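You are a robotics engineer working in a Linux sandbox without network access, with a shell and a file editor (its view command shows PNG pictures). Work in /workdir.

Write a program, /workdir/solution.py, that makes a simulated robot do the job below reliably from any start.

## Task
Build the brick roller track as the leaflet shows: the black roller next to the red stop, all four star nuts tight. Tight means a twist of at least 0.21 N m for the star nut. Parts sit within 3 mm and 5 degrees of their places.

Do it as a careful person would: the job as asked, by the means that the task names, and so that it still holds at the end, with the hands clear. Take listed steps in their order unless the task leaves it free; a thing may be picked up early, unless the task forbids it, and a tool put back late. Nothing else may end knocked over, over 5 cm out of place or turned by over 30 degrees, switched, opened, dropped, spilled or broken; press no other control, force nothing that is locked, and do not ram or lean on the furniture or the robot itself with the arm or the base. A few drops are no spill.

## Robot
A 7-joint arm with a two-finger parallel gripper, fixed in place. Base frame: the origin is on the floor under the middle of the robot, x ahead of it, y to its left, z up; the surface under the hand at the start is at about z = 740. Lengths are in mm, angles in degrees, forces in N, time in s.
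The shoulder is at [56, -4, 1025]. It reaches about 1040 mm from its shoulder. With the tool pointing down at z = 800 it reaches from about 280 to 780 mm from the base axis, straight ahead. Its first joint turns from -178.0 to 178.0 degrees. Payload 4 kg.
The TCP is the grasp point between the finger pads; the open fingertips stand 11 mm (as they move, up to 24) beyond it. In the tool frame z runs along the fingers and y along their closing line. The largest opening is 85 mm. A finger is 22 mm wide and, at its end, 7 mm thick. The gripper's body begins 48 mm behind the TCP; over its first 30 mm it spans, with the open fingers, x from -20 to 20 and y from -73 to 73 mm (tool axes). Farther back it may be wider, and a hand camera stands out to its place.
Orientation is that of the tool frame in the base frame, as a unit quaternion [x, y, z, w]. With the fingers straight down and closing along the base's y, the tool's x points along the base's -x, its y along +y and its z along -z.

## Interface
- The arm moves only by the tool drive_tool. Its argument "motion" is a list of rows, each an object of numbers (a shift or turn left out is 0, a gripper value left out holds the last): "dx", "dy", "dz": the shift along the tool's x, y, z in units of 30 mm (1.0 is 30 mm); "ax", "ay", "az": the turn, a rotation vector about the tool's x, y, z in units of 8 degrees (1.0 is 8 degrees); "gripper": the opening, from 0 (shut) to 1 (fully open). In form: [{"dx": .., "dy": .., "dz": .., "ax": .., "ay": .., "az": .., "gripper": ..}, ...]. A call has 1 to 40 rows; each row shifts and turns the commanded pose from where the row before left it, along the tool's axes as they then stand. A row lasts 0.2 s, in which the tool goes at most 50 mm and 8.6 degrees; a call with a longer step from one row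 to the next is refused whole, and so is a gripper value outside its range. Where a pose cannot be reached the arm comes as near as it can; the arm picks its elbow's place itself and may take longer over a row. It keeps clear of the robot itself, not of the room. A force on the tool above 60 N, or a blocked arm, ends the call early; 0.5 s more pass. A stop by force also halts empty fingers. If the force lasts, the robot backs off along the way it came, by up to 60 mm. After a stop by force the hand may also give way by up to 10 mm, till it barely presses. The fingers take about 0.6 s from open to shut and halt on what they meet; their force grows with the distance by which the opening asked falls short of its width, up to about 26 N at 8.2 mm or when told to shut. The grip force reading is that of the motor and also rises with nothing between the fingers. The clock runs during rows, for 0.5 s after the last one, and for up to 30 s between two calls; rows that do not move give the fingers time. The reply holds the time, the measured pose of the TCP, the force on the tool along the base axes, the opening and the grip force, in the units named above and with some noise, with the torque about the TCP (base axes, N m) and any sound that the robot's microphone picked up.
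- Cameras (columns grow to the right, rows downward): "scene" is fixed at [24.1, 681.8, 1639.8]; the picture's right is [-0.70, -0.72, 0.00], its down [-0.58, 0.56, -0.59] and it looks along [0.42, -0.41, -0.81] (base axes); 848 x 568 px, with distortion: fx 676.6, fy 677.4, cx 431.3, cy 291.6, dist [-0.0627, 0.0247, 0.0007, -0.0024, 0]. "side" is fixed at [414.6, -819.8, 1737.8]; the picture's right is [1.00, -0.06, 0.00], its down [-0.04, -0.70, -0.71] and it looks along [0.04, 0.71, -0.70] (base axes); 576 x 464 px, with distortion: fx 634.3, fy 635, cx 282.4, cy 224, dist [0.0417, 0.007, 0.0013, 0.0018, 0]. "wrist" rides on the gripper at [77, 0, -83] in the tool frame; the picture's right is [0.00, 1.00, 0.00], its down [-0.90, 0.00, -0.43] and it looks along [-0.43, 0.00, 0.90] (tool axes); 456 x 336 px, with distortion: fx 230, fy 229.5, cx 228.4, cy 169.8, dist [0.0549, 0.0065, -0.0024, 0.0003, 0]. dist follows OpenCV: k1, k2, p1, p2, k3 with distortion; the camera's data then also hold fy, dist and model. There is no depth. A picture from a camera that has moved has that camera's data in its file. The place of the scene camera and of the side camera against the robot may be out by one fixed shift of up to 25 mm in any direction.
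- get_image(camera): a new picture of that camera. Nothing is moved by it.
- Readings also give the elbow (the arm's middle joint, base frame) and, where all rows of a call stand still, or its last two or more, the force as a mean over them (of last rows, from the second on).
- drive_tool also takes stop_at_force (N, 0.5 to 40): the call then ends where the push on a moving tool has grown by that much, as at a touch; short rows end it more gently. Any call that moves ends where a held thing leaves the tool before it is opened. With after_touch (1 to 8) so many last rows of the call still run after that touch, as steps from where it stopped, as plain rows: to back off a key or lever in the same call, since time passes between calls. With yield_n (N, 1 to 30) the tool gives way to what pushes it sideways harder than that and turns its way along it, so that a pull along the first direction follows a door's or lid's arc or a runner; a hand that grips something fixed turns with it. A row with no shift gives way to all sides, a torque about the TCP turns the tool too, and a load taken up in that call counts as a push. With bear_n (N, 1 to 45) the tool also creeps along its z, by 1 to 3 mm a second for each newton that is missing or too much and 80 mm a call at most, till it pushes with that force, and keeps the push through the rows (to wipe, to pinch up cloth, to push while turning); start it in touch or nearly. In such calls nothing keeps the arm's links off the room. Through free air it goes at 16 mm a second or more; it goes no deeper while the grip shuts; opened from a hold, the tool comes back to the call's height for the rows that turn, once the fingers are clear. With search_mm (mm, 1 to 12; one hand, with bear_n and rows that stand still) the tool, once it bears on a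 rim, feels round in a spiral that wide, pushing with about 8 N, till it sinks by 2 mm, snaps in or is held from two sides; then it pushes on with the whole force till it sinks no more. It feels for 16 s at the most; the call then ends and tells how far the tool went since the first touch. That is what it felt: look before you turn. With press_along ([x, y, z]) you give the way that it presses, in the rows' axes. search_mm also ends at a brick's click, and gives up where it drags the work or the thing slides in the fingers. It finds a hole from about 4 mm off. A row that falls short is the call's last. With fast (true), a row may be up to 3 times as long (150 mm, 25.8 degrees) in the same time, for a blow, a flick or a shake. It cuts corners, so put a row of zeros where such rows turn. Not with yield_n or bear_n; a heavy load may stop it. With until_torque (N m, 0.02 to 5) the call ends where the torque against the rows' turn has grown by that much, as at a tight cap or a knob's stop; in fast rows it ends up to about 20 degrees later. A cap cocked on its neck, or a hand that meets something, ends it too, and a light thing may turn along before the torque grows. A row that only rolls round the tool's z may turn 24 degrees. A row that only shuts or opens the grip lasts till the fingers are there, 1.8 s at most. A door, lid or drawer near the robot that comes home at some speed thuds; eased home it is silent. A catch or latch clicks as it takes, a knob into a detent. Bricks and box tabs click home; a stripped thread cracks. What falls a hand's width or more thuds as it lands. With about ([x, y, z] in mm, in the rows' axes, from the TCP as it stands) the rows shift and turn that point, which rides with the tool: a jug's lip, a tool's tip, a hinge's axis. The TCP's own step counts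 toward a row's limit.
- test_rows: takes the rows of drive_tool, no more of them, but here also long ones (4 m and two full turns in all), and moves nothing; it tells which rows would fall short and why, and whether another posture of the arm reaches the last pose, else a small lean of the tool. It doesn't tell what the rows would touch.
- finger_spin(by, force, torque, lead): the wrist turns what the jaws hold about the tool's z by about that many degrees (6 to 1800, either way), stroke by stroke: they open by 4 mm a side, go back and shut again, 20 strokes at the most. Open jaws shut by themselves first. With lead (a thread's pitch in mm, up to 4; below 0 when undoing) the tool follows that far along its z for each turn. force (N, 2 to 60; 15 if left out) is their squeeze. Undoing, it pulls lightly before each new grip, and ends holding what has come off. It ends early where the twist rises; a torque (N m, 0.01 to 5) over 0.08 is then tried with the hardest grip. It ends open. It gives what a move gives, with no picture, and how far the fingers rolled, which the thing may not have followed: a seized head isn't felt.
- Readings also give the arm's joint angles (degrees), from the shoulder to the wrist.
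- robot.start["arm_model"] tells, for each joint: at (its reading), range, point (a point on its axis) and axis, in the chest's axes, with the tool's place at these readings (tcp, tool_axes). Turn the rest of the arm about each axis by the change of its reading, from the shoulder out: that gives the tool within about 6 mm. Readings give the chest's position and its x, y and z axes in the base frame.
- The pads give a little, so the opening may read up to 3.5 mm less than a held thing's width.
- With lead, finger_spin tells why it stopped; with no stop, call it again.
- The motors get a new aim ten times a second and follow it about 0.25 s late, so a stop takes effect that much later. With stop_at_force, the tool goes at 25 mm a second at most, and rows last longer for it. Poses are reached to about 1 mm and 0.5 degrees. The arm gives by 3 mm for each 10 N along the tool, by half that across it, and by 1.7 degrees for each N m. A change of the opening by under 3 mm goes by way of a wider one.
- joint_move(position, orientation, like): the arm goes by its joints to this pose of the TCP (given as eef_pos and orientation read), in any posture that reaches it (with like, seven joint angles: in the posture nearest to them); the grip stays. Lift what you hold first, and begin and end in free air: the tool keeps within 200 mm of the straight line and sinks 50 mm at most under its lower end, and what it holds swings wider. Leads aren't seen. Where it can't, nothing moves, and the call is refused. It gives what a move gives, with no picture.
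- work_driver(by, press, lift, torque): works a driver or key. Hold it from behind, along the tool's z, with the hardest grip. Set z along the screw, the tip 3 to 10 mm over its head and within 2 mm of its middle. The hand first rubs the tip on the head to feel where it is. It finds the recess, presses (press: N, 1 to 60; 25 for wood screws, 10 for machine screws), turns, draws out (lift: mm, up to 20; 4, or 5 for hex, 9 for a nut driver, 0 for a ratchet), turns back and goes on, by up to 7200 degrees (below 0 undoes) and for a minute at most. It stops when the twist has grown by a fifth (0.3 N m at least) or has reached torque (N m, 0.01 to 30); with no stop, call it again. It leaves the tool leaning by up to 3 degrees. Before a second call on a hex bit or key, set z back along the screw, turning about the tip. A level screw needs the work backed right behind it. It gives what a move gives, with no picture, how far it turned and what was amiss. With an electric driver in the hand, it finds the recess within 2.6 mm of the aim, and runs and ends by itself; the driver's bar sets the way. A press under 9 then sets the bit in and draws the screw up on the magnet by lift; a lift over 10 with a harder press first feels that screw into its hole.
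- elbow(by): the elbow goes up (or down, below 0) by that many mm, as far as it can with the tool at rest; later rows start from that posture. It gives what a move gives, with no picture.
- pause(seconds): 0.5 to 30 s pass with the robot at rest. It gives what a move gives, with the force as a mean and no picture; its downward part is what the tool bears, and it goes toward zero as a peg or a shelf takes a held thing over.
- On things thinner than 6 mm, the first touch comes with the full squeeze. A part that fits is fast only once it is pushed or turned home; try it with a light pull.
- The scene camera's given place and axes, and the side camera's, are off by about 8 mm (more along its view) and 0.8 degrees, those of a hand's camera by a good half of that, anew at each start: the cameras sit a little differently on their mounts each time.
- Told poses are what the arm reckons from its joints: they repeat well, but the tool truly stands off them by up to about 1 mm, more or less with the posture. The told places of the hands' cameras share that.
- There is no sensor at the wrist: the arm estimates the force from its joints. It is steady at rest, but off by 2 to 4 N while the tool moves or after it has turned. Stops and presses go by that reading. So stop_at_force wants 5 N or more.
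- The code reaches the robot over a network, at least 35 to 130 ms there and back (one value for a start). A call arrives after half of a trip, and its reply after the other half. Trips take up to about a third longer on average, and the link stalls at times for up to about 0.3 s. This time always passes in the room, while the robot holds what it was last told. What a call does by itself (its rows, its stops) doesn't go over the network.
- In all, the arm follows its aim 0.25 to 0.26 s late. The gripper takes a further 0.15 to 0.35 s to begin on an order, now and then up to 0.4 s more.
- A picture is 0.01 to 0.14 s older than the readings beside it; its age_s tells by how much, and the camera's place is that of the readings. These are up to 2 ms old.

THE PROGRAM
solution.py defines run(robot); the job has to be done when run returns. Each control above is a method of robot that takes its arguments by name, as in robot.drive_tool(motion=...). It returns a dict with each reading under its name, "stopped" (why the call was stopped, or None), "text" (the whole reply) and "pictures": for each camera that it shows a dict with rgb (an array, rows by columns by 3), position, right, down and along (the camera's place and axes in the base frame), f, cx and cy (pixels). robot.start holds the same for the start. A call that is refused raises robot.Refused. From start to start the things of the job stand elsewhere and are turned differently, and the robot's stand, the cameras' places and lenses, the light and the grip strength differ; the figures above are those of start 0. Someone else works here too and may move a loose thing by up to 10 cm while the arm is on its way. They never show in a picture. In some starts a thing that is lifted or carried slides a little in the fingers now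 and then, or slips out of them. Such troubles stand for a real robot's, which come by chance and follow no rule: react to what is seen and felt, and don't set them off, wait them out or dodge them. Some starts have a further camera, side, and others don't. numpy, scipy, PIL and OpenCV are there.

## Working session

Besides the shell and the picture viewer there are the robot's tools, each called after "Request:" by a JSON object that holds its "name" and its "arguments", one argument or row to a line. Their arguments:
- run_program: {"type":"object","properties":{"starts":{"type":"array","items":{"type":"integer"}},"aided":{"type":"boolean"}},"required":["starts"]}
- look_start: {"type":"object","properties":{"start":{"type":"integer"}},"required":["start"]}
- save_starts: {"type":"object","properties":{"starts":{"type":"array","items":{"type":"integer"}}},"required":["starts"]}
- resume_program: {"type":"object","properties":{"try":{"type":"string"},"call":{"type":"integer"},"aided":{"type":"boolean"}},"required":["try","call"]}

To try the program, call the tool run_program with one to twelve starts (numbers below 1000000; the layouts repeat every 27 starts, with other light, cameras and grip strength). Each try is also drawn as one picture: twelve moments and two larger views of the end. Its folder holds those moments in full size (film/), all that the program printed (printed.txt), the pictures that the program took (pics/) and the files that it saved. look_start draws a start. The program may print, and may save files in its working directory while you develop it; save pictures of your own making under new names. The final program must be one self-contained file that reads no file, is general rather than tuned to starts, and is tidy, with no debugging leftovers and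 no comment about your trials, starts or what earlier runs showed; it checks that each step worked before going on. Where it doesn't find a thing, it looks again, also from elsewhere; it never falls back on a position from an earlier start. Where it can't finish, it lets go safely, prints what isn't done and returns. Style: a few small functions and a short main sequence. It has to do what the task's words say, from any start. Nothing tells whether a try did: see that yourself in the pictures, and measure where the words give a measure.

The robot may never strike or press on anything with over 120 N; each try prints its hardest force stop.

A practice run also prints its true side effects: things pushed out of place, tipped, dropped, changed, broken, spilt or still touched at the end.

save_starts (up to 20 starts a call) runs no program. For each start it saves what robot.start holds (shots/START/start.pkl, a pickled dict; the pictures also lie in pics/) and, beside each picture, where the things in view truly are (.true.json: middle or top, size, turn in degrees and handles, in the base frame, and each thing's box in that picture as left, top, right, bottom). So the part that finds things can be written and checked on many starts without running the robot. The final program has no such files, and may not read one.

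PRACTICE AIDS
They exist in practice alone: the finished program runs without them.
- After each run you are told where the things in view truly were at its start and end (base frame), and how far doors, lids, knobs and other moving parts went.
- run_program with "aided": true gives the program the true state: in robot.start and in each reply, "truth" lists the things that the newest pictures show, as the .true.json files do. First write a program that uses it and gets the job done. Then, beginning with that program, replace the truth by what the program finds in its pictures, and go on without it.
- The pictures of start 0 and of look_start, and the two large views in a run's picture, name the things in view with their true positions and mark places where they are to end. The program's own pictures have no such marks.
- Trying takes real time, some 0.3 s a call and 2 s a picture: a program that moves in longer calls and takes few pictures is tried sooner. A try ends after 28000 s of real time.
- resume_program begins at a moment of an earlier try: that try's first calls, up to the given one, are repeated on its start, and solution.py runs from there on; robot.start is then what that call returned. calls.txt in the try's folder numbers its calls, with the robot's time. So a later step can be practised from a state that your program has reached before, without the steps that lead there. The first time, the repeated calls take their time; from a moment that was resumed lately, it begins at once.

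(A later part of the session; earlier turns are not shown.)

```bash
cd /workdir; ls; wc -l src/*.py; cat src/p1_geometry.py src/p2_vision.py
```

```text
data
dev
pics
runs
shots
solution.py
src
start0
  285 src/p1_geometry.py
  303 src/p2_vision.py
  152 src/p3_arm.py
  287 src/p4_plan.py
  411 src/p5_work.py
   63 src/p6_nuts.py
   67 src/p7_main.py
 1568 total
"""Builds the brick roller track with the wrist camera alone.

Poses are 4 x 4 matrices in the base frame, in mm and degrees. A part's frame lies in its
middle, with x along its length and z up as it sits in the finished track.
"""
from collections import namedtuple
from contextlib import suppress
from dataclasses import dataclass
from functools import cached_property, lru_cache
from itertools import chain, islice, product
from random import random

import cv2
import numpy as np
from numpy.linalg import inv, norm
from scipy.spatial.transform import Rotation

TABLE = 740.0
ALONG, ACROSS, UP = np.eye(3)


class Trouble(Exception):
    """A step did not work."""


# ------------------------------------------------------------------ poses and solids

def frame(at=(0, 0, 0), turn=(0, 0, 0)):
    pose = np.eye(4)
    pose[:3, :3] = Rotation.from_rotvec(turn, degrees=True).as_matrix()
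    pose[:3, 3] = at
    return pose


def twist(pose):
    """The shift and the rotation vector of a pose, as six numbers."""
    return np.r_[pose[:3, 3], Rotation.from_matrix(pose[:3, :3]).as_rotvec(degrees=True)]


def apply(pose, points):
    return np.asarray(points, float) @ pose[:3, :3].T + pose[:3, 3]


def raised(pose, height):
    return frame((0, 0, height)) @ pose


def apart(a, b):
    return norm(a[:3, 3] - b[:3, 3])


def unit(vectors):
    return vectors / (norm(vectors, axis=-1, keepdims=True) + 1e-9)


def polar(radius, angle):
    return np.stack([radius * np.cos(np.radians(angle)), radius * np.sin(np.radians(angle))], -1)


Solid = namedtuple("Solid", "pose half radius")  # a box whose edges along z may be rounded


def box(at, size, radius=0, turn=(0, 0, 0)):
    return Solid(frame(at, turn), np.array(size) / 2, radius)


def moved(pose, solids):
    return [s._replace(pose=pose @ s.pose) for s in solids]


def corners(solid):
    return apply(solid.pose, np.array(list(product((-1, 1), repeat=3))) * solid.half)


def distance(solid, points):
    """How far the points are outside the solid; below zero inside it."""
    q = np.abs((points - solid.pose[:3, 3]) @ solid.pose[:3, :3]) - solid.half
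    u, v = q[..., 0] + solid.radius, q[..., 1] + solid.radius
    flat = np.hypot(np.maximum(u, 0), np.maximum(v, 0)) + np.minimum(np.maximum(u, v), 0)
    return np.maximum(flat - solid.radius, q[..., 2])


def skin(solids, step):
    """Points spread over the surfaces of the solids."""
    cloud = []
    for s in solids:
        axes = [np.linspace(-h, h, int(2 * h / step) + 2) for h in s.half]
        p = np.stack(np.meshgrid(*axes), -1).reshape(-1, 3)
        p = p[(np.abs(p) > s.half - 1e-6).any(1)]
        core = np.clip(p[:, :2], s.radius - s.half[:2], s.half[:2] - s.radius)
        out = p[:, :2] - core
        p[:, :2] = core + unit(out) * np.minimum(norm(out, axis=1, keepdims=True), s.radius)
        cloud.append(apply(s.pose, p))
    return np.vstack(cloud)


def clearance(solids, points):
    """The least distance of the points from the solids, up to 30 mm."""
    low, high = points.min(0) - 30, points.max(0) + 30
    least = 30.0
    for s in solids:
        span = np.abs(s.pose[:3, :3]) @ s.half
        if (s.pose[:3, 3] + span > low).all() and (s.pose[:3, 3] - span < high).all():
            least = min(least, distance(s, points).min())
    return least


def in_sight(eye, points, solids):
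    """Which of the points no solid hides from the eye."""
    seen = np.ones(len(points), bool)
    points = points + 3 * unit(eye - points)
    for s in solids:
        near, far = ((p - s.pose[:3, 3]) @ s.pose[:3, :3] for p in (points, eye))
        cuts = [(side * (s.half + 1) - near) / (far - near + 1e-9) for side in (1, -1)]
        seen &= np.maximum(np.minimum(*cuts).max(1), 0) > np.minimum(np.maximum(*cuts).min(1), 1)
    return seen


# ------------------------------------------------------------------ the parts

def prism_edges(polygon, height, pose=np.eye(4), step=5):
    """Points on a prism's edges, each with the edge's direction and its two faces' normals."""
    a = np.c_[polygon, np.zeros(len(polygon))]
    along = np.roll(a, -1, 0) - a
    out = unit(np.cross(along, UP))
    edges = []
    for i in range(len(a)):
        for k in shares(norm(along[i]), step):
            edges += [(a[i] + k * along[i] + side * height / 2 * UP, unit(along[i]), out[i], side * UP)
                      for side in (1, -1)]
        edges += [(a[i] + (k - 0.5) * height * UP, UP, out[i], out[i - 1]) for k in shares(height, step)]
    edges = np.array(edges) @ pose[:3, :3].T
    edges[:, 0] += pose[:3, 3]
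    return edges


def shares(length, step):
    count = max(1, round(length / step))
    return (np.arange(count) + 0.5) / count


def ring_edges(centres, radius, light_inside=False):
    """Points on circles that lie in level faces, with direction, bright side and face normal."""
    edges = []
    for centre, angle in product(centres, range(0, 360, 15)):
        out = np.r_[polar(1, angle), 0]
        edges.append((centre + radius * out, np.cross((0, 0, 1), out),
                      -out if light_inside else out, (0, 0, np.sign(centre[2]))))
    return np.array(edges).reshape(-1, 4, 3)


def rectangle(length, width):
    return np.array([(1, -1), (1, 1), (-1, 1), (-1, -1)]) * (length / 2, width / 2)


def circle(radius):
    return polar(radius, np.arange(0, 360, 15))


def hole_pair(offset, height, radius):
    return ring_edges(list(product((offset, -offset), (0,), (height / 2, -height / 2))), radius)


@dataclass(eq=False)
class Kind:
    name: str
    count: int
    size: tuple
    colour: str
    outline: np.ndarray
    marks: np.ndarray  # edges between light and dark: holes, and the mouths of slots
    solids: list
    ups: tuple = (UP, ACROSS)  # the directions in it that can point up when it lies on the table

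    @cached_property
    def points(self):
        return skin(self.solids, 8)

    @property
    def ends(self):
        """Two points near its ends, or twice its middle if it is round."""
        return np.outer((1, -1), ALONG) * (self.size[0] / 2 - 15) * (self.size[0] > 40)


def plain_kind(name, count, size, colour, marks):
    return Kind(name, count, size, colour, prism_edges(rectangle(*size[:2]), size[2]), marks,
                [box((0, 0, 0), size)])


SLOTS = (104, 52, 0, -52, -104)
STUDS = [(135, -62), (-135, 62), (-135, -62), (135, 62)]
STUD_TOP = 99
PIN_LINE = 142
NO_MARKS = ring_edges([], 0)

BED = plain_kind("track bed", 1, (330, 150, 8), "grey", NO_MARKS)
BED.solids += [box((x, y, STUD_TOP / 2), (8, 8, STUD_TOP), 4) for x, y in STUDS]
BED.solids += [box((PIN_LINE, y, 12), (6, 6, 24), 3) for y in (26, -26)]
KEEPER = plain_kind("keeper bar", 2, (300, 16, 10), "grey", hole_pair(135, 10, 4.5))
RAIL = plain_kind("guide rail", 2, (300, 18, 14), "yellow", hole_pair(135, 14, 4.5))
STOP = plain_kind("end stop", 1, (84, 16, 70), "red", hole_pair(26, 70, 3.5))
PLATE = plain_kind("side plate", 2, (300, 16, 40), "blue", hole_pair(135, 40, 4.5))
NOTCH = [(6.5, 20), (4.5, 16), (4.5, 6), (-4.5, 6), (-4.5, 16), (-6.5, 20)]
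PLATE.outline = prism_edges([(150, -20), (150, 20), *[(s + x, z) for s in SLOTS for x, z in NOTCH],
                             (-150, 20), (-150, -20)], 16, frame(turn=(90, 0, 0)))
PLATE.outline = PLATE.outline[(np.abs(PLATE.outline[:, 0, 1]) > 7.9) | (np.abs(PLATE.outline[:, 0, 0]) > 140)]
PLATE.marks = np.vstack([PLATE.marks, [((s + 6.5 * side, y, 20), (0, 1, 0), (side, 0, 0), (-0.9 * side, 0, 0.4))
                                       for s, side, y in product(SLOTS, (1, -1), range(-5, 6, 2))]])
ROLLER = Kind("roller", 5, (100, 32, 32), "grey", prism_edges(circle(16), 100, frame(turn=(0, 90, 0))),
              NO_MARKS, [box((0, 0, 0), (32, 32, 100), 16, (0, 90, 0)),
                         box((0, 0, 0), (8, 8, 134), 4, (0, 90, 0))])
FACES = [(0, 0, 10), (0, 0, -10)]
SPACER = Kind("spacer", 4, (18, 18, 20), "white", prism_edges(circle(9), 20),
              np.vstack([ring_edges(FACES, 4.4), ring_edges(FACES, 9, True)]),
              [box((0, 0, 0), (18, 18, 20), 9)])
LOBES = np.arange(0, 360, 10)
NUT = Kind("star nut", 4, (32, 32, 19), "grey",
           prism_edges(polar(14.1 + 1.6 * np.cos(np.radians(6 * LOBES)), LOBES), 9, frame((0, 0, 5))),
           ring_edges([(0, 0, 9.5)], 4.7), [box((0, 0, 5), (32, 32, 9), 16), box((0, 0, 0), (16, 16, 19), 8)])
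PLATE.ups, ROLLER.ups, NUT.ups = (UP, ACROSS, -UP), (UP,), (UP, np.array([0, 0.87, 0.49]), -UP, ACROSS)
KINDS = (PLATE, RAIL, STOP, KEEPER, ROLLER, SPACER, NUT)

SEATS = {PLATE: [frame((0, y, 24)) for y in (-62, 62)],  # in the bed's frame, in the order of work
         STOP: [frame((PIN_LINE, 0, 39), (0, 0, 90))],
         ROLLER: [frame((x, 0, 34), (0, 0, 90)) for x in SLOTS],
         KEEPER: [frame((0, y, 49)) for y in (-62, 62)],
         SPACER: [frame((*stud, 64)) for stud in STUDS],
         RAIL: [frame((0, y, 81)) for y in (-62, 62)],
         NUT: [frame((*stud, 104.5)) for stud in STUDS]}  # on the start of the thread


def lying(kind, up, at=(0, 0), yaw=0):
    """The pose of a part that rests on the table with this of its directions pointing up."""
    pitch, roll = np.degrees([-np.arcsin(up[0]), np.arctan2(up[1], up[2])])
    return (frame((*at, TABLE - (kind.points @ up).min()), (0, 0, yaw))
            @ frame(turn=(0, pitch, 0)) @ frame(turn=(roll, 0, 0)))


@dataclass(eq=False)
class Thing:
    kind: Kind
    pose: np.ndarray
    black: bool = False
    astray: bool = False  # found again after it was lost

    @property
    def solids(self):
        return moved(self.pose, self.kind.solids)


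def solids_of(things):
    return [solid for thing in things for solid in thing.solids]


def shift(things, motion):
    for thing in things:
        thing.pose = motion @ thing.pose


# ------------------------------------------------------------------ the hand's shape

OPEN = 85
BODY = [box((0, 0, -101), (80, 80, 78), 40), box((0, 0, -250), (94, 94, 220), 47),
        box((65, 0, -165), (42, 92, 42)), box((85, 0, -96), (40, 30, 40)), box((-47, 0, -102), (26, 36, 36))]


def fingertip(opening):
    """How far the fingertips stand beyond the TCP."""
    return np.sqrt(57 ** 2 - (opening / 2 - 6) ** 2) - 33


def fingers(opening):
    tip, gap = fingertip(opening), opening / 2
    links = 62 + opening / 7
    spans = [(11, gap, gap + 8, tip - 15, tip), (11, gap, gap + 14, tip - 38, tip - 15),
             (14, gap, gap + 32, tip - 58, tip - 38), (20, gap, (gap + 36 + links) / 2, -50, tip - 58),
             (20, 0, links, -95, -50)]
    return [box((0, side * (y0 + y1) / 2, (z0 + z1) / 2), (2 * x, y1 - y0, z1 - z0))
            for (x, y0, y1, z0, z1), side in product(spans, (1, -1))]


@lru_cache(None)
def hand_points(opening):
    return np.vstack([skin(fingers(opening), 5), skin(BODY, 12)])


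# ------------------------------------------------------------------ pictures

def log_colour(rgb):
    """The logarithms of red to green and of blue to green."""
    log = np.log(rgb + 6)
    return log[..., ::2] - log[..., 1:2]


def ramp(values, low, high):
    return np.clip((values - low) / (high - low), 0, 1).astype(np.float32)


def tool_pose(reading):
    return frame(reading["eef_pos"], Rotation.from_quat(reading["orientation"]).as_rotvec(degrees=True))


class Camera:
    """What is known of the wrist camera: its seat on the hand and the wood's colour in it."""

    def __init__(self, start):
        picture = start["pictures"]["wrist"]
        axes = Rotation.from_matrix(np.transpose([picture[k] for k in ("right", "down", "along")]))
        self.mount = inv(tool_pose(start)) @ frame(picture["position"], axes.as_rotvec(degrees=True))
        self.wood = None

    def learn_wood(self, views):
        """Takes the wood's colour from the warmer half of what lies on the table's level ahead."""
        ahead = np.dstack([*np.meshgrid(np.linspace(480, 780, 40), np.linspace(-250, 650, 90)), np.full((90, 40), TABLE)])
        colours = np.vstack([sample(log_colour(v.rgb), v.pixels(ahead))[sample(v.clear, v.pixels(ahead)) > 0.9]
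                             for v in views])
        warmth = colours[:, 0] - colours[:, 1]
        self.wood = np.median(colours[warmth > np.percentile(warmth, 40)], 0)


class View:
    """A wrist picture with the hand's pose; a close one is of a part in the hand."""

    def __init__(self, camera, picture, hand, opening, close=False):
        self.camera, self.picture, self.hand, self.close = camera, picture, hand, close
        self.rgb, self.maps = np.float32(picture["rgb"]), {}
        self.clear = np.pad(np.ones(np.subtract(self.rgb.shape[:2], 6), np.float32), 3)  # where no finger is
        for solid in moved(hand, fingers(opening)):
            outline = self.pixels(corners(solid._replace(half=solid.half + 2)))
            cv2.fillConvexPoly(self.clear, cv2.convexHull(outline.round().astype(np.int32)), 0)

    @property
    def pose(self):
        return self.hand @ self.camera.mount

    def pixels(self, points):
        q, lens = apply(inv(self.pose), points), self.picture
        x, y = (np.clip(q[..., i] / np.maximum(q[..., 2], 1), -3, 3) for i in (0, 1))
        k1, k2, p1, p2, _ = lens["dist"]
        r2 = x * x + y * y
        scale = 1 + k1 * r2 + k2 * r2 * r2
        return np.stack([lens["f"] * (x * scale + 2 * p1 * x * y + p2 * (r2 + 2 * x * x)) + lens["cx"],
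                         lens["fy"] * (y * scale + 2 * p2 * x * y + p1 * (r2 + 2 * y * y)) + lens["cy"]], -1)

    def colour(self, name):
        """How much each pixel is of that colour, from 0 to 1; "light" is plain brightness."""
        if not self.maps:
            tint = log_colour(self.rgb) - self.camera.wood
            wooden = tint[norm(tint, axis=-1) < 0.1]
            red, blue = np.moveaxis(tint - (np.median(wooden, 0) if len(wooden) > 5000 else 0), -1, 0)
            cool = 3 * blue - 1.9 * red
            green = self.rgb[..., 1].astype(np.uint8)
            light = np.float32((green + 6.0) / (cv2.medianBlur(green, 71) + 6.0))
            grey = np.minimum(ramp(cool, 0.1, 0.85), ramp(cool, 1.8, 1.25))
            self.maps = dict(blue=ramp(cool, 1.0, 2.0), yellow=ramp(cool, -0.4, -1.4), red=ramp(red, 0.12, 0.42),
                             grey=grey, white=ramp(light, 0.9, 1.6) * ramp(grey, 0, 0.4),
                             wood=ramp(np.hypot(red, blue), 0.16, 0.06), light=light)
        return self.maps[name]


def sample(image, pixels):
    pixels = pixels.astype(np.float32)
    return cv2.remap(image, pixels[..., 0], pixels[..., 1], cv2.INTER_LINEAR)


# ------------------------------------------------------------------ fitting a part to pictures

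def edges_in_sight(view, thing, others):
    """Of the outline and of the marks: the points, their directions and the way their map falls, and that map."""
    eye = apply(inv(thing.pose), view.pose[:3, 3])
    others = moved(inv(thing.pose), others)
    points, along, first, second = thing.kind.outline.transpose(1, 0, 2)
    rim = ((eye - points) * first).sum(1) * ((eye - points) * second).sum(1) < 0
    yield np.stack([points, along, first + second])[:, rim & in_sight(eye, points, others)], thing.kind.colour
    points, along, bright, face = thing.kind.marks.transpose(1, 0, 2)
    facing = (unit(eye - points) * face).sum(1) > 0.35
    yield np.stack([points, along, -bright])[:, facing & in_sight(eye, points, others)], "light"


def find_edges(view, pose, edges, colour, reach):
    """Rows of: model point, pixels per mm across the edge, offset of the edge seen, placed by colour."""
    points = apply(pose, edges[0])
    pixels = view.pixels(points)
    slope = np.stack([view.pixels(points + step) - pixels for step in np.eye(3) / 10], -1) * 10
    tangent, outward = (np.einsum("nij,nj->ni", slope, v @ pose[:3, :3].T) for v in edges[1:])
    across = unit(tangent[:, ::-1] * (1, -1))
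    across *= np.sign((across * outward).sum(1, keepdims=True))
    steps = np.arange(-reach - 1.5, reach + 1.6, 0.5)
    line = pixels[:, None] + steps[:, None] * across[:, None]
    steps = steps[2:-2]

    def falls(image):
        profile = sum(sample(image, line + k * unit(tangent)[:, None]) for k in (-1, 0, 1)) / 3
        return profile[:, :-4] - profile[:, 4:]

    def centre(weight):
        return (weight * steps).sum(1) / (weight.sum(1) + 1e-9)

    fall = np.maximum(falls(view.colour(colour)), 0)
    peak = steps[np.argmax(fall * np.exp(-0.5 * (steps / reach) ** 2), 1)]
    weight = fall ** 2 * (np.abs(steps - peak[:, None]) < 1.6)
    offset = centre(weight)
    for _ in range(3 * view.close):  # where nothing crowds an edge, the plain picture places it best
        offset = centre((falls(view.rgb) ** 2).sum(-1) * np.exp(-0.5 * ((steps - offset[:, None]) / 1.5) ** 2))
    offset[(weight.max(1) < 0.15 ** 2) | (np.abs(peak) > reach)] = np.nan
    seen = sample(view.clear, line)[:, len(steps) // 2 - 1:len(steps) // 2 + 6].min(1) > 0.9
    by_colour = np.full(len(points), colour != "light" and not view.close)
    return np.c_[points, np.einsum("ni,nij->nj", across, slope), offset, by_colour][seen]


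def motion_slopes(edges, pivot):
    """How the edges' pixels move with small shifts and turns about the pivot's axes."""
    slope, arm = edges[:, 3:6] @ pivot[:3, :3], apply(inv(pivot), edges[:, :3])
    return np.c_[slope, np.radians(np.cross(arm, slope))]


def edges_found(view, thing, groups, reach):
    return np.vstack([np.zeros((0, 8))] + [find_edges(view, thing.pose, edges, colour, reach)
                                           for edges, colour in groups if edges.size])


def robust_step(slopes, offsets, reach, done=0):
    """Least squares that outliers do not sway; each unknown is held to about 1 from where it began."""
    step = np.zeros(slopes.shape[1])
    for tolerance in np.geomspace(reach, reach / 4, 8):
        weighted = slopes.T / (1 + ((offsets - slopes @ step) / tolerance) ** 2) ** 2
        step = np.linalg.solve(weighted @ slopes + np.eye(len(step)), weighted @ offsets - done)
    return step


def nudge(thing, pivot, change):
    thing.pose = pivot @ frame(change[:3], change[3:6]) @ inv(pivot) @ thing.pose


LEVEL = (20, 20, 0, 0, 0, 10)
RESTING = (20, 20, 1, 0, 0, 10)
FREE = (20, 20, 20, 20, 20, 20)
BLUR = 0.5  # pixels by which a colour's outline may seem wider or narrower
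CAMERA_SLACK = (5, 5, 5, 1, 1, 1)
ARM_SLACK = (0.6, 0.6, 0.6, 0.07, 0.07, 0.07)


def fit(views, thing, slack=LEVEL, reaches=(6, 4, 3, 2, 2), others=(), pivot=None):
    """Moves the thing, as far as its slack about the pivot lets it, onto its edges in the views.

    Returns the share of edges that agree.
    """
    groups = [list(edges_in_sight(view, thing, others)) for view in views]
    pivot = frame(thing.pose[:3, 3]) if pivot is None else pivot
    slack, done = np.r_[slack, BLUR], np.zeros(7)
    for reach in reaches:
        edges = np.vstack([edges_found(view, thing, group, reach) for view, group in zip(views, groups)])
        found = edges[~np.isnan(edges[:, 6])]
        if len(found) < 10:
            return 0.0
        slopes = np.c_[motion_slopes(found, pivot), found[:, 7]] * slack
        step = robust_step(slopes, found[:, 6], reach, done)
        done[:6] += step[:6]
        nudge(thing, pivot, step * slack)
        pivot = pivot @ frame((step * slack)[:3])
    return float((np.abs(found[:, 6] - slopes @ step) < 1).sum() / len(edges))


def calibrate(views, things):
    """Corrects the camera's seat and the things' places together, allowing for the arm's error in each view."""
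    pairs = [(view, thing, list(edges_in_sight(view, thing, solids_of(t for t in things if t is not thing))))
             for view, thing in product(views, things)]
    slack = np.r_[LEVEL, BLUR]
    for reach in (6, 4, 3, 2, 2):
        rows = []
        for view, thing, groups in pairs:
            found = edges_found(view, thing, groups, reach)
            own = np.c_[motion_slopes(found, frame(thing.pose[:3, 3])), found[:, 7]] * slack
            rows.append(np.c_[found[:, 6], -motion_slopes(found, view.pose) * CAMERA_SLACK,
                              np.kron([t is thing for t in things], own),
                              np.kron([v is view for v in views], motion_slopes(found, view.hand) * ARM_SLACK)])
        rows = np.vstack(rows)
        rows = rows[~np.isnan(rows[:, 0])]
        step = robust_step(rows[:, 1:], rows[:, 0], reach)
        views[0].camera.mount = views[0].camera.mount @ frame(*np.split(step[:6] * CAMERA_SLACK, 2))
        for thing, change in zip(things, step[6:6 + 7 * len(things)].reshape(-1, 7)):
            nudge(thing, frame(thing.pose[:3, 3]), change * slack)


def fit_nut(views, nut, slack=LEVEL):
    """Fits a star nut whose turn is not known."""
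    tries = [Thing(NUT, nut.pose @ frame(turn=(0, 0, yaw))) for yaw in (0, 15, 30, 45)]
    scores = [fit(views, thing, slack, (5, 4, 3, 2, 2)) for thing in tries]
    nut.pose = tries[np.argmax(scores)].pose
    return max(scores)


def fit_lie(views, thing, others):
    """Fits a part that may lie on any side or lean on something; a long one may also lie farther along."""
    def best_of(guesses):
        tries = []
        for guess in guesses:
            tried = Thing(kind, guess)
            for slack, handicap in ((RESTING, 0), (FREE, 0.1)):
                tries.append((fit(views, tried, slack, (10, 6, 4, 3, 2), others) - handicap, tried.pose))
        return max(tries, key=lambda entry: entry[0])

    kind, at = thing.kind, thing.pose[:2, 3]
    lift = thing.pose[2, 3] - lying(kind, thing.pose[2, :3])[2, 3]
    yaws = np.degrees(np.arctan2(*thing.pose[1::-1, 0])) + np.arange(0, 360, 180 if kind.size[0] > 40 else 40)
    agreement, thing.pose = best_of([thing.pose] + [raised(lying(kind, up, at, yaw), lift)
                                                    for up, yaw in product(kind.ups, yaws)])
    if kind.size[0] > 200 and agreement > 0.3:
        agreement, thing.pose = best_of(thing.pose @ frame(ALONG * along) for along in range(-52, 53, 13))
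    return agreement


# ------------------------------------------------------------------ searching the table

CELL = 2.0
LEAFLET_WIDTH = 420
GRID = np.stack(np.meshgrid(np.arange(150, 1150, CELL), np.arange(-700, 1100, CELL), indexing="ij"), -1)


def mosaic(views, colour, height):
    """A top-down map of a colour at this height above the table."""
    points = np.dstack([GRID, np.full(GRID.shape[:2], TABLE + height)])
    total, weights = 0, 1e-6
    for view in views:
        pixels = view.pixels(points)
        weight = sample(view.clear, pixels) * unit(view.pose[:3, 3] - points)[..., 2] ** 8
        total, weights = total + weight * sample(view.colour(colour), pixels), weights + weight
    return (total / weights).astype(np.float32)


def template(length, width, yaw):
    """Plus over a part's footprint and minus over a band around it."""
    reach = int(np.hypot(length, width) / 2 / CELL) + 8
    cells = np.arange(-reach, reach + 1) * CELL
    points = np.stack(np.meshgrid(cells, cells, [0], indexing="ij"), -1)[:, :, 0]
    outside = distance(box((0, 0, 0), (length, width, 999), width / 2 * (length < 40), (0, 0, yaw)), points)
    inner, band = outside < -1, (outside > 4) & (outside < 13)
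    return (inner / inner.sum() - band / band.sum()).astype(np.float32)


def candidates(views, kind, allowed=True, up=UP, lift=0):
    """Places on or over the table where the views show something like this kind in this lie, the likeliest first."""
    length, width, height = np.abs(lying(kind, up)[:3, :3]) @ kind.size
    image = mosaic(views, kind.colour, lift + (height - 3 if length < 40 else height / 2 + 3 * (kind is ROLLER)))
    yaws = np.arange(0, 180, 450 / length) if length > 40 else [0]
    score, turn = np.full(image.shape, -1, np.float32), np.zeros(image.shape)
    for yaw in yaws:
        response = cv2.filter2D(image, -1, template(length, width, yaw))
        turn[response > score] = yaw
        score = np.maximum(score, response)
    score *= allowed
    for _ in range(40):
        cell = np.unravel_index(score.argmax(), score.shape)
        if score[cell] < 0.25:
            return
        yield float(score[cell]), Thing(kind, raised(lying(kind, up, GRID[cell], turn[cell]), lift))
        around = box((*GRID[cell], TABLE), (length * 1.2 + 16, width * 1.2 + 16, 9), turn=(0, 0, turn[cell]))
        score[distance(around, np.dstack([GRID, GRID[..., 0] * 0 + TABLE])) < 0] = -1


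def run_of(flags, start):
    """The first and last index of the run of true flags around the start, bridging small gaps."""
    flags = cv2.morphologyEx(flags.astype(np.uint8)[None], cv2.MORPH_CLOSE, np.ones((1, 15)))[0]
    gaps = np.r_[-1, np.flatnonzero(flags == 0), len(flags)]
    return gaps[gaps < start].max() + 1, gaps[gaps > start].min() - 1


def find_room(views, bed):
    """The table's top, and as solids the wall behind it and the leaflet that stands behind the bed."""
    wood = mosaic(views, "wood", 0)
    xs, ys = GRID[:, 0, 0], GRID[0, :, 1]
    x, y = bed.pose[:2, 3]
    row, column = np.searchsorted(xs, x), np.searchsorted(ys, y)
    beside = (np.abs(ys - y) > 300) & (np.abs(ys - y) < 520)
    front, back = xs[list(run_of(np.percentile(wood[:, beside], 65, axis=1) > 0.5, row))]
    share = np.percentile(wood[(xs > front + 10) & (xs < back - 10)], 75, axis=0)
    right, left = ys[list(run_of((share > 0.5) | (np.abs(ys - y) < 400), column))]
    fall = -np.gradient(np.median(wood[:, np.abs(ys - y) < 120], 1))
    foot = xs[np.argmax(fall * (xs > x + 70) * (xs < x + 160))]
    paper = 0.5 - wood[(xs > foot + 3) & (xs < foot + 15)].mean(0)
    pattern = np.pad(np.ones(int(LEAFLET_WIDTH / CELL)), 6, constant_values=-3)
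    match = np.where(np.abs(ys - y) < 250, np.convolve(paper, pattern, "same"), -np.inf)
    leaflet = frame((foot, ys[match.argmax()], TABLE), (0, 16, 0))
    top = box(((front + back) / 2, (right + left) / 2, TABLE - 25), (back - front, left - right, 50))
    wall = box((back + 50, y, 1300), (100, 3000, 1200))
    hung = box((back - 25, y, 1500), (50, 3000, 880))  # room for whatever stands out from the wall
    return top, [*moved(leaflet, [box((15, 0, 150), (30, LEAFLET_WIDTH + 6, 310))]), wall, hung]
```

```bash
cd /workdir; cat dev/practice.py dev/wrapper.py dev/harness.py; cat dev/build.sh
```

```text
import sys; sys.path.insert(0,'/workdir/dev')
import harness, zlib
def run(robot):
    harness.quiet()
    harness.practise(zlib.crc32(robot.start['pictures']['wrist']['rgb'].tobytes()),dict(plate=.3,stop=.5,roller=.3,bar=.3,spacer=.3,rail=.3,nut=.4))
    harness.main(robot)
import sys; sys.path.insert(0,'/workdir/dev')
import harness
def run(robot): harness.main(robot)
import sys,pickle,traceback,time,functools
import numpy as np, cv2
import prog
from prog import *
np.set_printoptions(precision=2,suppress=True,linewidth=250)
LOG=open('log.txt','w'); REC=[]; S={}
def log(*a): print(*a,file=LOG,flush=True)
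def things(r):
    t=r.get('truth'); return (t['things'] if isinstance(t,dict) else t) if t else []
def yaw(p): return np.degrees(np.arctan2(p[1,0],p[0,0]))
class Spy:
    def __init__(s,robot): s.r=robot; s.start=robot.start; s.Refused=robot.Refused; s.n=0; s.last=robot.start; s.npic=0
    def __getattr__(s,name):
        f=getattr(s.r,name)
        def g(**kw):
            s.n+=1
            try: r=f(**kw)
            except s.Refused as e: log('  #%d %s REFUSED %s'%(s.n,name,e)); raise
            if name=='get_image':
                s.npic+=1; S['truth']=things(r)
                REC.append(dict(n=s.n,pic=r['pictures'][kw['camera']],width=s.last['width'],hand=tool_pose(s.last),truth=S['truth'],step=S.get('step')))
            elif name=='test_rows':
                if 'would fall short' in r: log('  #%d test'%s.n,r['would fall short'][-150:][:110])
            elif 'eef_pos' in r:
                s.last=r
                log('  #%d %s t%.0f %s F%s T%s w%.1f j%s %s %s'%(s.n,len(kw.get('motion',[])) or name,r['time'],r['eef_pos'],r['wrist_force'],r['ft_torque'],r['width'],np.round(r['joint angles']).astype(int).tolist(),{k:v for k,v in kw.items() if k not in('motion','position','orientation','like')} or '',(r['stopped'] or '')[:160]))
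            return r
        return g
def wrap(name,before=None,after=None):
    if not hasattr(prog,name): return
    f=getattr(prog,name)
    @functools.wraps(f)
    def g(*a,**k):
        t=time.process_time(); ctx=before(*a,**k) if before else None
        try: r=f(*a,**k)
        except Trouble as e:
            log('TROUBLE in',name,e); raise
        if after: after(r,ctx,time.process_time()-t,*a,**k)
        return r
    setattr(prog,name,g)
def fit_after(r,p0,dt,views,thing,*a,**k):
    if len(views)>1 and thing.kind is not BED or S.get('mute'): return
    ax=k.get('pivot',frame(p0[:3,3]))
    d=twist(inv(ax)@thing.pose@inv(p0)@ax)
    names={'side plate':'slotted side plate','roller':'steel roller'}
    tr=[t for t in S.get('truth',[]) if t['name'] in(names.get(thing.kind.name,thing.kind.name),'brake roller' if thing.kind is ROLLER else '')]
    e=min([thing.pose[:3,3]-t['centre']+(0,0,47*(thing.kind is BED)) for t in tr],key=norm,default=np.zeros(0))
    log('    fit',thing.kind.name.split()[-1],'hand' if 'pivot' in k else '','q%.2f'%r,'d',d.round(1),'at',thing.pose[:3,3].round(1),'%.1f'%yaw(thing.pose),'err',e.round(1))
    if REC: REC[-1].setdefault('fits',[]).append((thing.kind.name,thing.pose.copy(),p0,r))
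wrap('fit',lambda views,thing,*a,**k:thing.pose.copy(),fit_after)
def plan_after(r,c,dt,bench,thing,*a,**k):
    if r:
        h=thing.pose@r[0].hand; g=r[1]@r[0].hand
        log('  plan %.1fs'%dt,thing.kind.name,thing.pose[:3,3],'cost %.0f tilt %.0f/%.0f swing %d head %.0f/%.0f'%(r[0].cost,np.degrees(np.arcsin(h[2,0])),np.degrees(np.arcsin(g[2,0])),r[0].swing,heading(h),heading(g)),'hold',inv(r[0].hand)[:3,3])
    else: log('  plan %.1fs NONE'%dt,thing.kind.name,thing.pose[:3,3])
wrap('plan',None,plan_after)
def mount_before(arm,bench,step,*a,**k):
    S['k']=S.get('k',-1)+1; name=list(prog.steps())[S['k']][0]
    S['step']=name; S['bench']=bench; S['arm']=arm
    S.setdefault('states',{})[S['spy'].n]=pickle.dumps((arm.camera,bench.bed.pose,bench.top,bench.room+bench.rack,[(t.kind.name,t.pose,t.black) for t in bench.loose],[(t.kind.name,t.pose,t.black) for t in bench.seated]))
    S.setdefault('ks',{})[S['spy'].n]=S['k']
    log('STEP',S['spy'].n,name)
wrap('persist',mount_before)
def stock_after(r,c,dt,views,bench,*a,**k):
    log('STOCK %.1fs'%dt,[(t.kind.name[-4:],*t.pose[:3,3].round().astype(int).tolist(),round(yaw(t.pose)))+(('B',) if t.black else ()) for t in bench.loose])
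wrap('take_stock',None,stock_after)
wrap('find_parts',None,lambda r,c,dt,arm,bench,views:stock_after(r,c,dt,views,bench))
def lie_before(views,thing,others): S['mute']=1; return thing.pose.copy()
def lie_after(r,p0,dt,views,thing,others):
    S['mute']=0; log('    lie %.1fs'%dt,thing.kind.name,len(views),'q%.2f'%r,'from',p0[:3,3].round(),'at',thing.pose[:3,3].round(1),'up',thing.pose[2,:3].round(2),'yaw %.0f'%yaw(thing.pose))
    if REC and len(views)!=4: REC[-1].setdefault('fits',[]).append((thing.kind.name,thing.pose.copy(),p0,r))
wrap('fit_lie',lie_before,lie_after)
def off_after(r,c,dt,arm,bench,seat,*a): log('    off',load_offsets(arm,bench.bed.pose@seat).round(1).tolist(),'defl',(arm.pose[:3,3]-arm.aim[:3,3]).round(1))
for n in('enter','press_home'): wrap(n,None,off_after)
def cal_after(r,m0,dt,views,th): log('CAL %.1fs'%dt,len(views),len(th),twist(inv(m0)@views[0].camera.mount).round(2),th[0].pose[:2,3].round(1))
wrap('calibrate',lambda v,t:v[0].camera.mount.copy(),cal_after)
wrap('unwind',lambda *a:log('UNWIND'))
wrap('line_up',lambda *a:log('    lineup'))
for n in('pick','travel','look_closely','tighten','fetch','set_down','free_hand','rearrange','press_home','look_again'): wrap(n)
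def nut_before(*a): S['mute']=1
def nut_after(r,c,dt,views,nut,*a):
    S['mute']=0
    if nut.pose[2,3]>800: log('    nut q%.2f'%r,len(views),nut.pose[:3,3].round(1),'%.0f'%(yaw(nut.pose)%60))
wrap('fit_nut',nut_before,nut_after)
KN={k.name:k for k in KINDS+(BED,)}
def mkbench(bp,top,room):
    if len(room)==5: room=[room[1],room[0],box((room[0].pose[0,3]-75,0,1500),(50,3000,880))]+room[2:]
    b=Bench(Thing(BED,bp),top,room[:3]); b.rack=room[3:]; return b
def restore(arm,run,n):
    st=pickle.load(open(f'/workdir/runs/{run}/rec.pkl','rb'))['states'][n]
    arm.camera,bp,top,room,loose,seated=pickle.loads(st)
    S['arm']=arm
    b=mkbench(bp,top,room); b.loose=[Thing(KN[n],p,k) for n,p,k in loose]; b.seated=[Thing(KN[n],p,k) for n,p,k in seated]
    return b
def main(robot,f=None):
    spy=S['spy']=Spy(robot); t=time.process_time()
    try: (f or prog.run)(spy)
    except Exception:
        log(traceback.format_exc()); print(S.get('step'),traceback.format_exc()[-500:])
    finally:
        pickle.dump(dict(rec=REC,states=S.get('states'),ks=S.get('ks'),camera=S['arm'].camera if 'arm' in S else None),open('rec.pkl','wb'))
        print('cpu %.0f'%(time.process_time()-t))
globals().update({k:v for k,v in vars(prog).items() if callable(v) and not k.startswith('_')})
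def resumed(robot,run,n):
    """arm and bench at the step that began at call n of the run; the arm is where the resumed call left it"""
    now=robot.start; robot.start=pickle.load(open('/workdir/shots/%s/start.pkl'%run.split('start')[1],'rb'))
    arm=Arm(robot); arm.reading=robot.last=now if 'eef_pos' in now else robot.pause(seconds=0.5); arm.aim=arm.pose
    S['k']=pickle.load(open(f'/workdir/runs/{run}/rec.pkl','rb'))['ks'][n]-1
    return arm,restore(arm,run,n)
def practise(seed,chance,kinds=None,skip_nuts=True,along=0.7):
    """dev only: let go of parts on their way, to practise finding and righting them"""
    rng=np.random.default_rng(seed); follow=Arm.follow; trav=prog.travel; done=set()
    def travel(arm,bench,goal,opening=None,onward=()):
        if not arm.load or S['step'] in done: return trav(arm,bench,goal,opening,onward)
        done.add(S['step'])
        if rng.random()>chance.get(arm.load.kind.name.split()[-1],0): return trav(arm,bench,goal,opening,onward)
        def cut(self,moves,opening=None,rest=0,**o):
            if len(moves)<4 or not rest: return follow(self,moves,opening,rest,**o)
            Arm.follow=follow
            k=int(len(moves)*(rng.random() if rng.random()<along else 0.15*rng.random()))
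            if k: follow(self,moves[:k])
            log('DROP',S['step'],k,len(moves),self.pose[:3,3].round())
            follow(self,moves[max(0,k-1):k+3],self.width+10); self.grip(0)
            raise Trouble('practice drop')
        Arm.follow=cut
        try: return trav(arm,bench,goal,opening,onward)
        finally: Arm.follow=follow
    prog.travel=travel
    if skip_nuts:
        st=list(prog.steps()); st=[s for s in st if 'tight' not in s[0] and 'after star' not in s[0]]; prog.steps=lambda:st
    per=prog.persist
    def persist(arm,bench,step,*a):
        try: return per(arm,bench,step,*a)
        except Trouble:
            print('FAILED',S['step'])
            if a and a[0] in(PLATE,KEEPER,RAIL) : raise
    prog.persist=persist
def quiet():
    prog.print=lambda *a: None if a[0]=='Trouble:' else print(str(a)[:60])
for n in('drag','shift_to'): wrap(n,lambda arm,b,t,x,y,n=n:log(n.upper(),t.kind.name,t.pose[:3,3].round(),'up',t.pose[2,:3].round(2),'->',y.round() if y.ndim==1 else (y[:3,3].round(),y[2,:3].round(2))))
cd /workdir; cat src/p*.py > dev/prog.py
```

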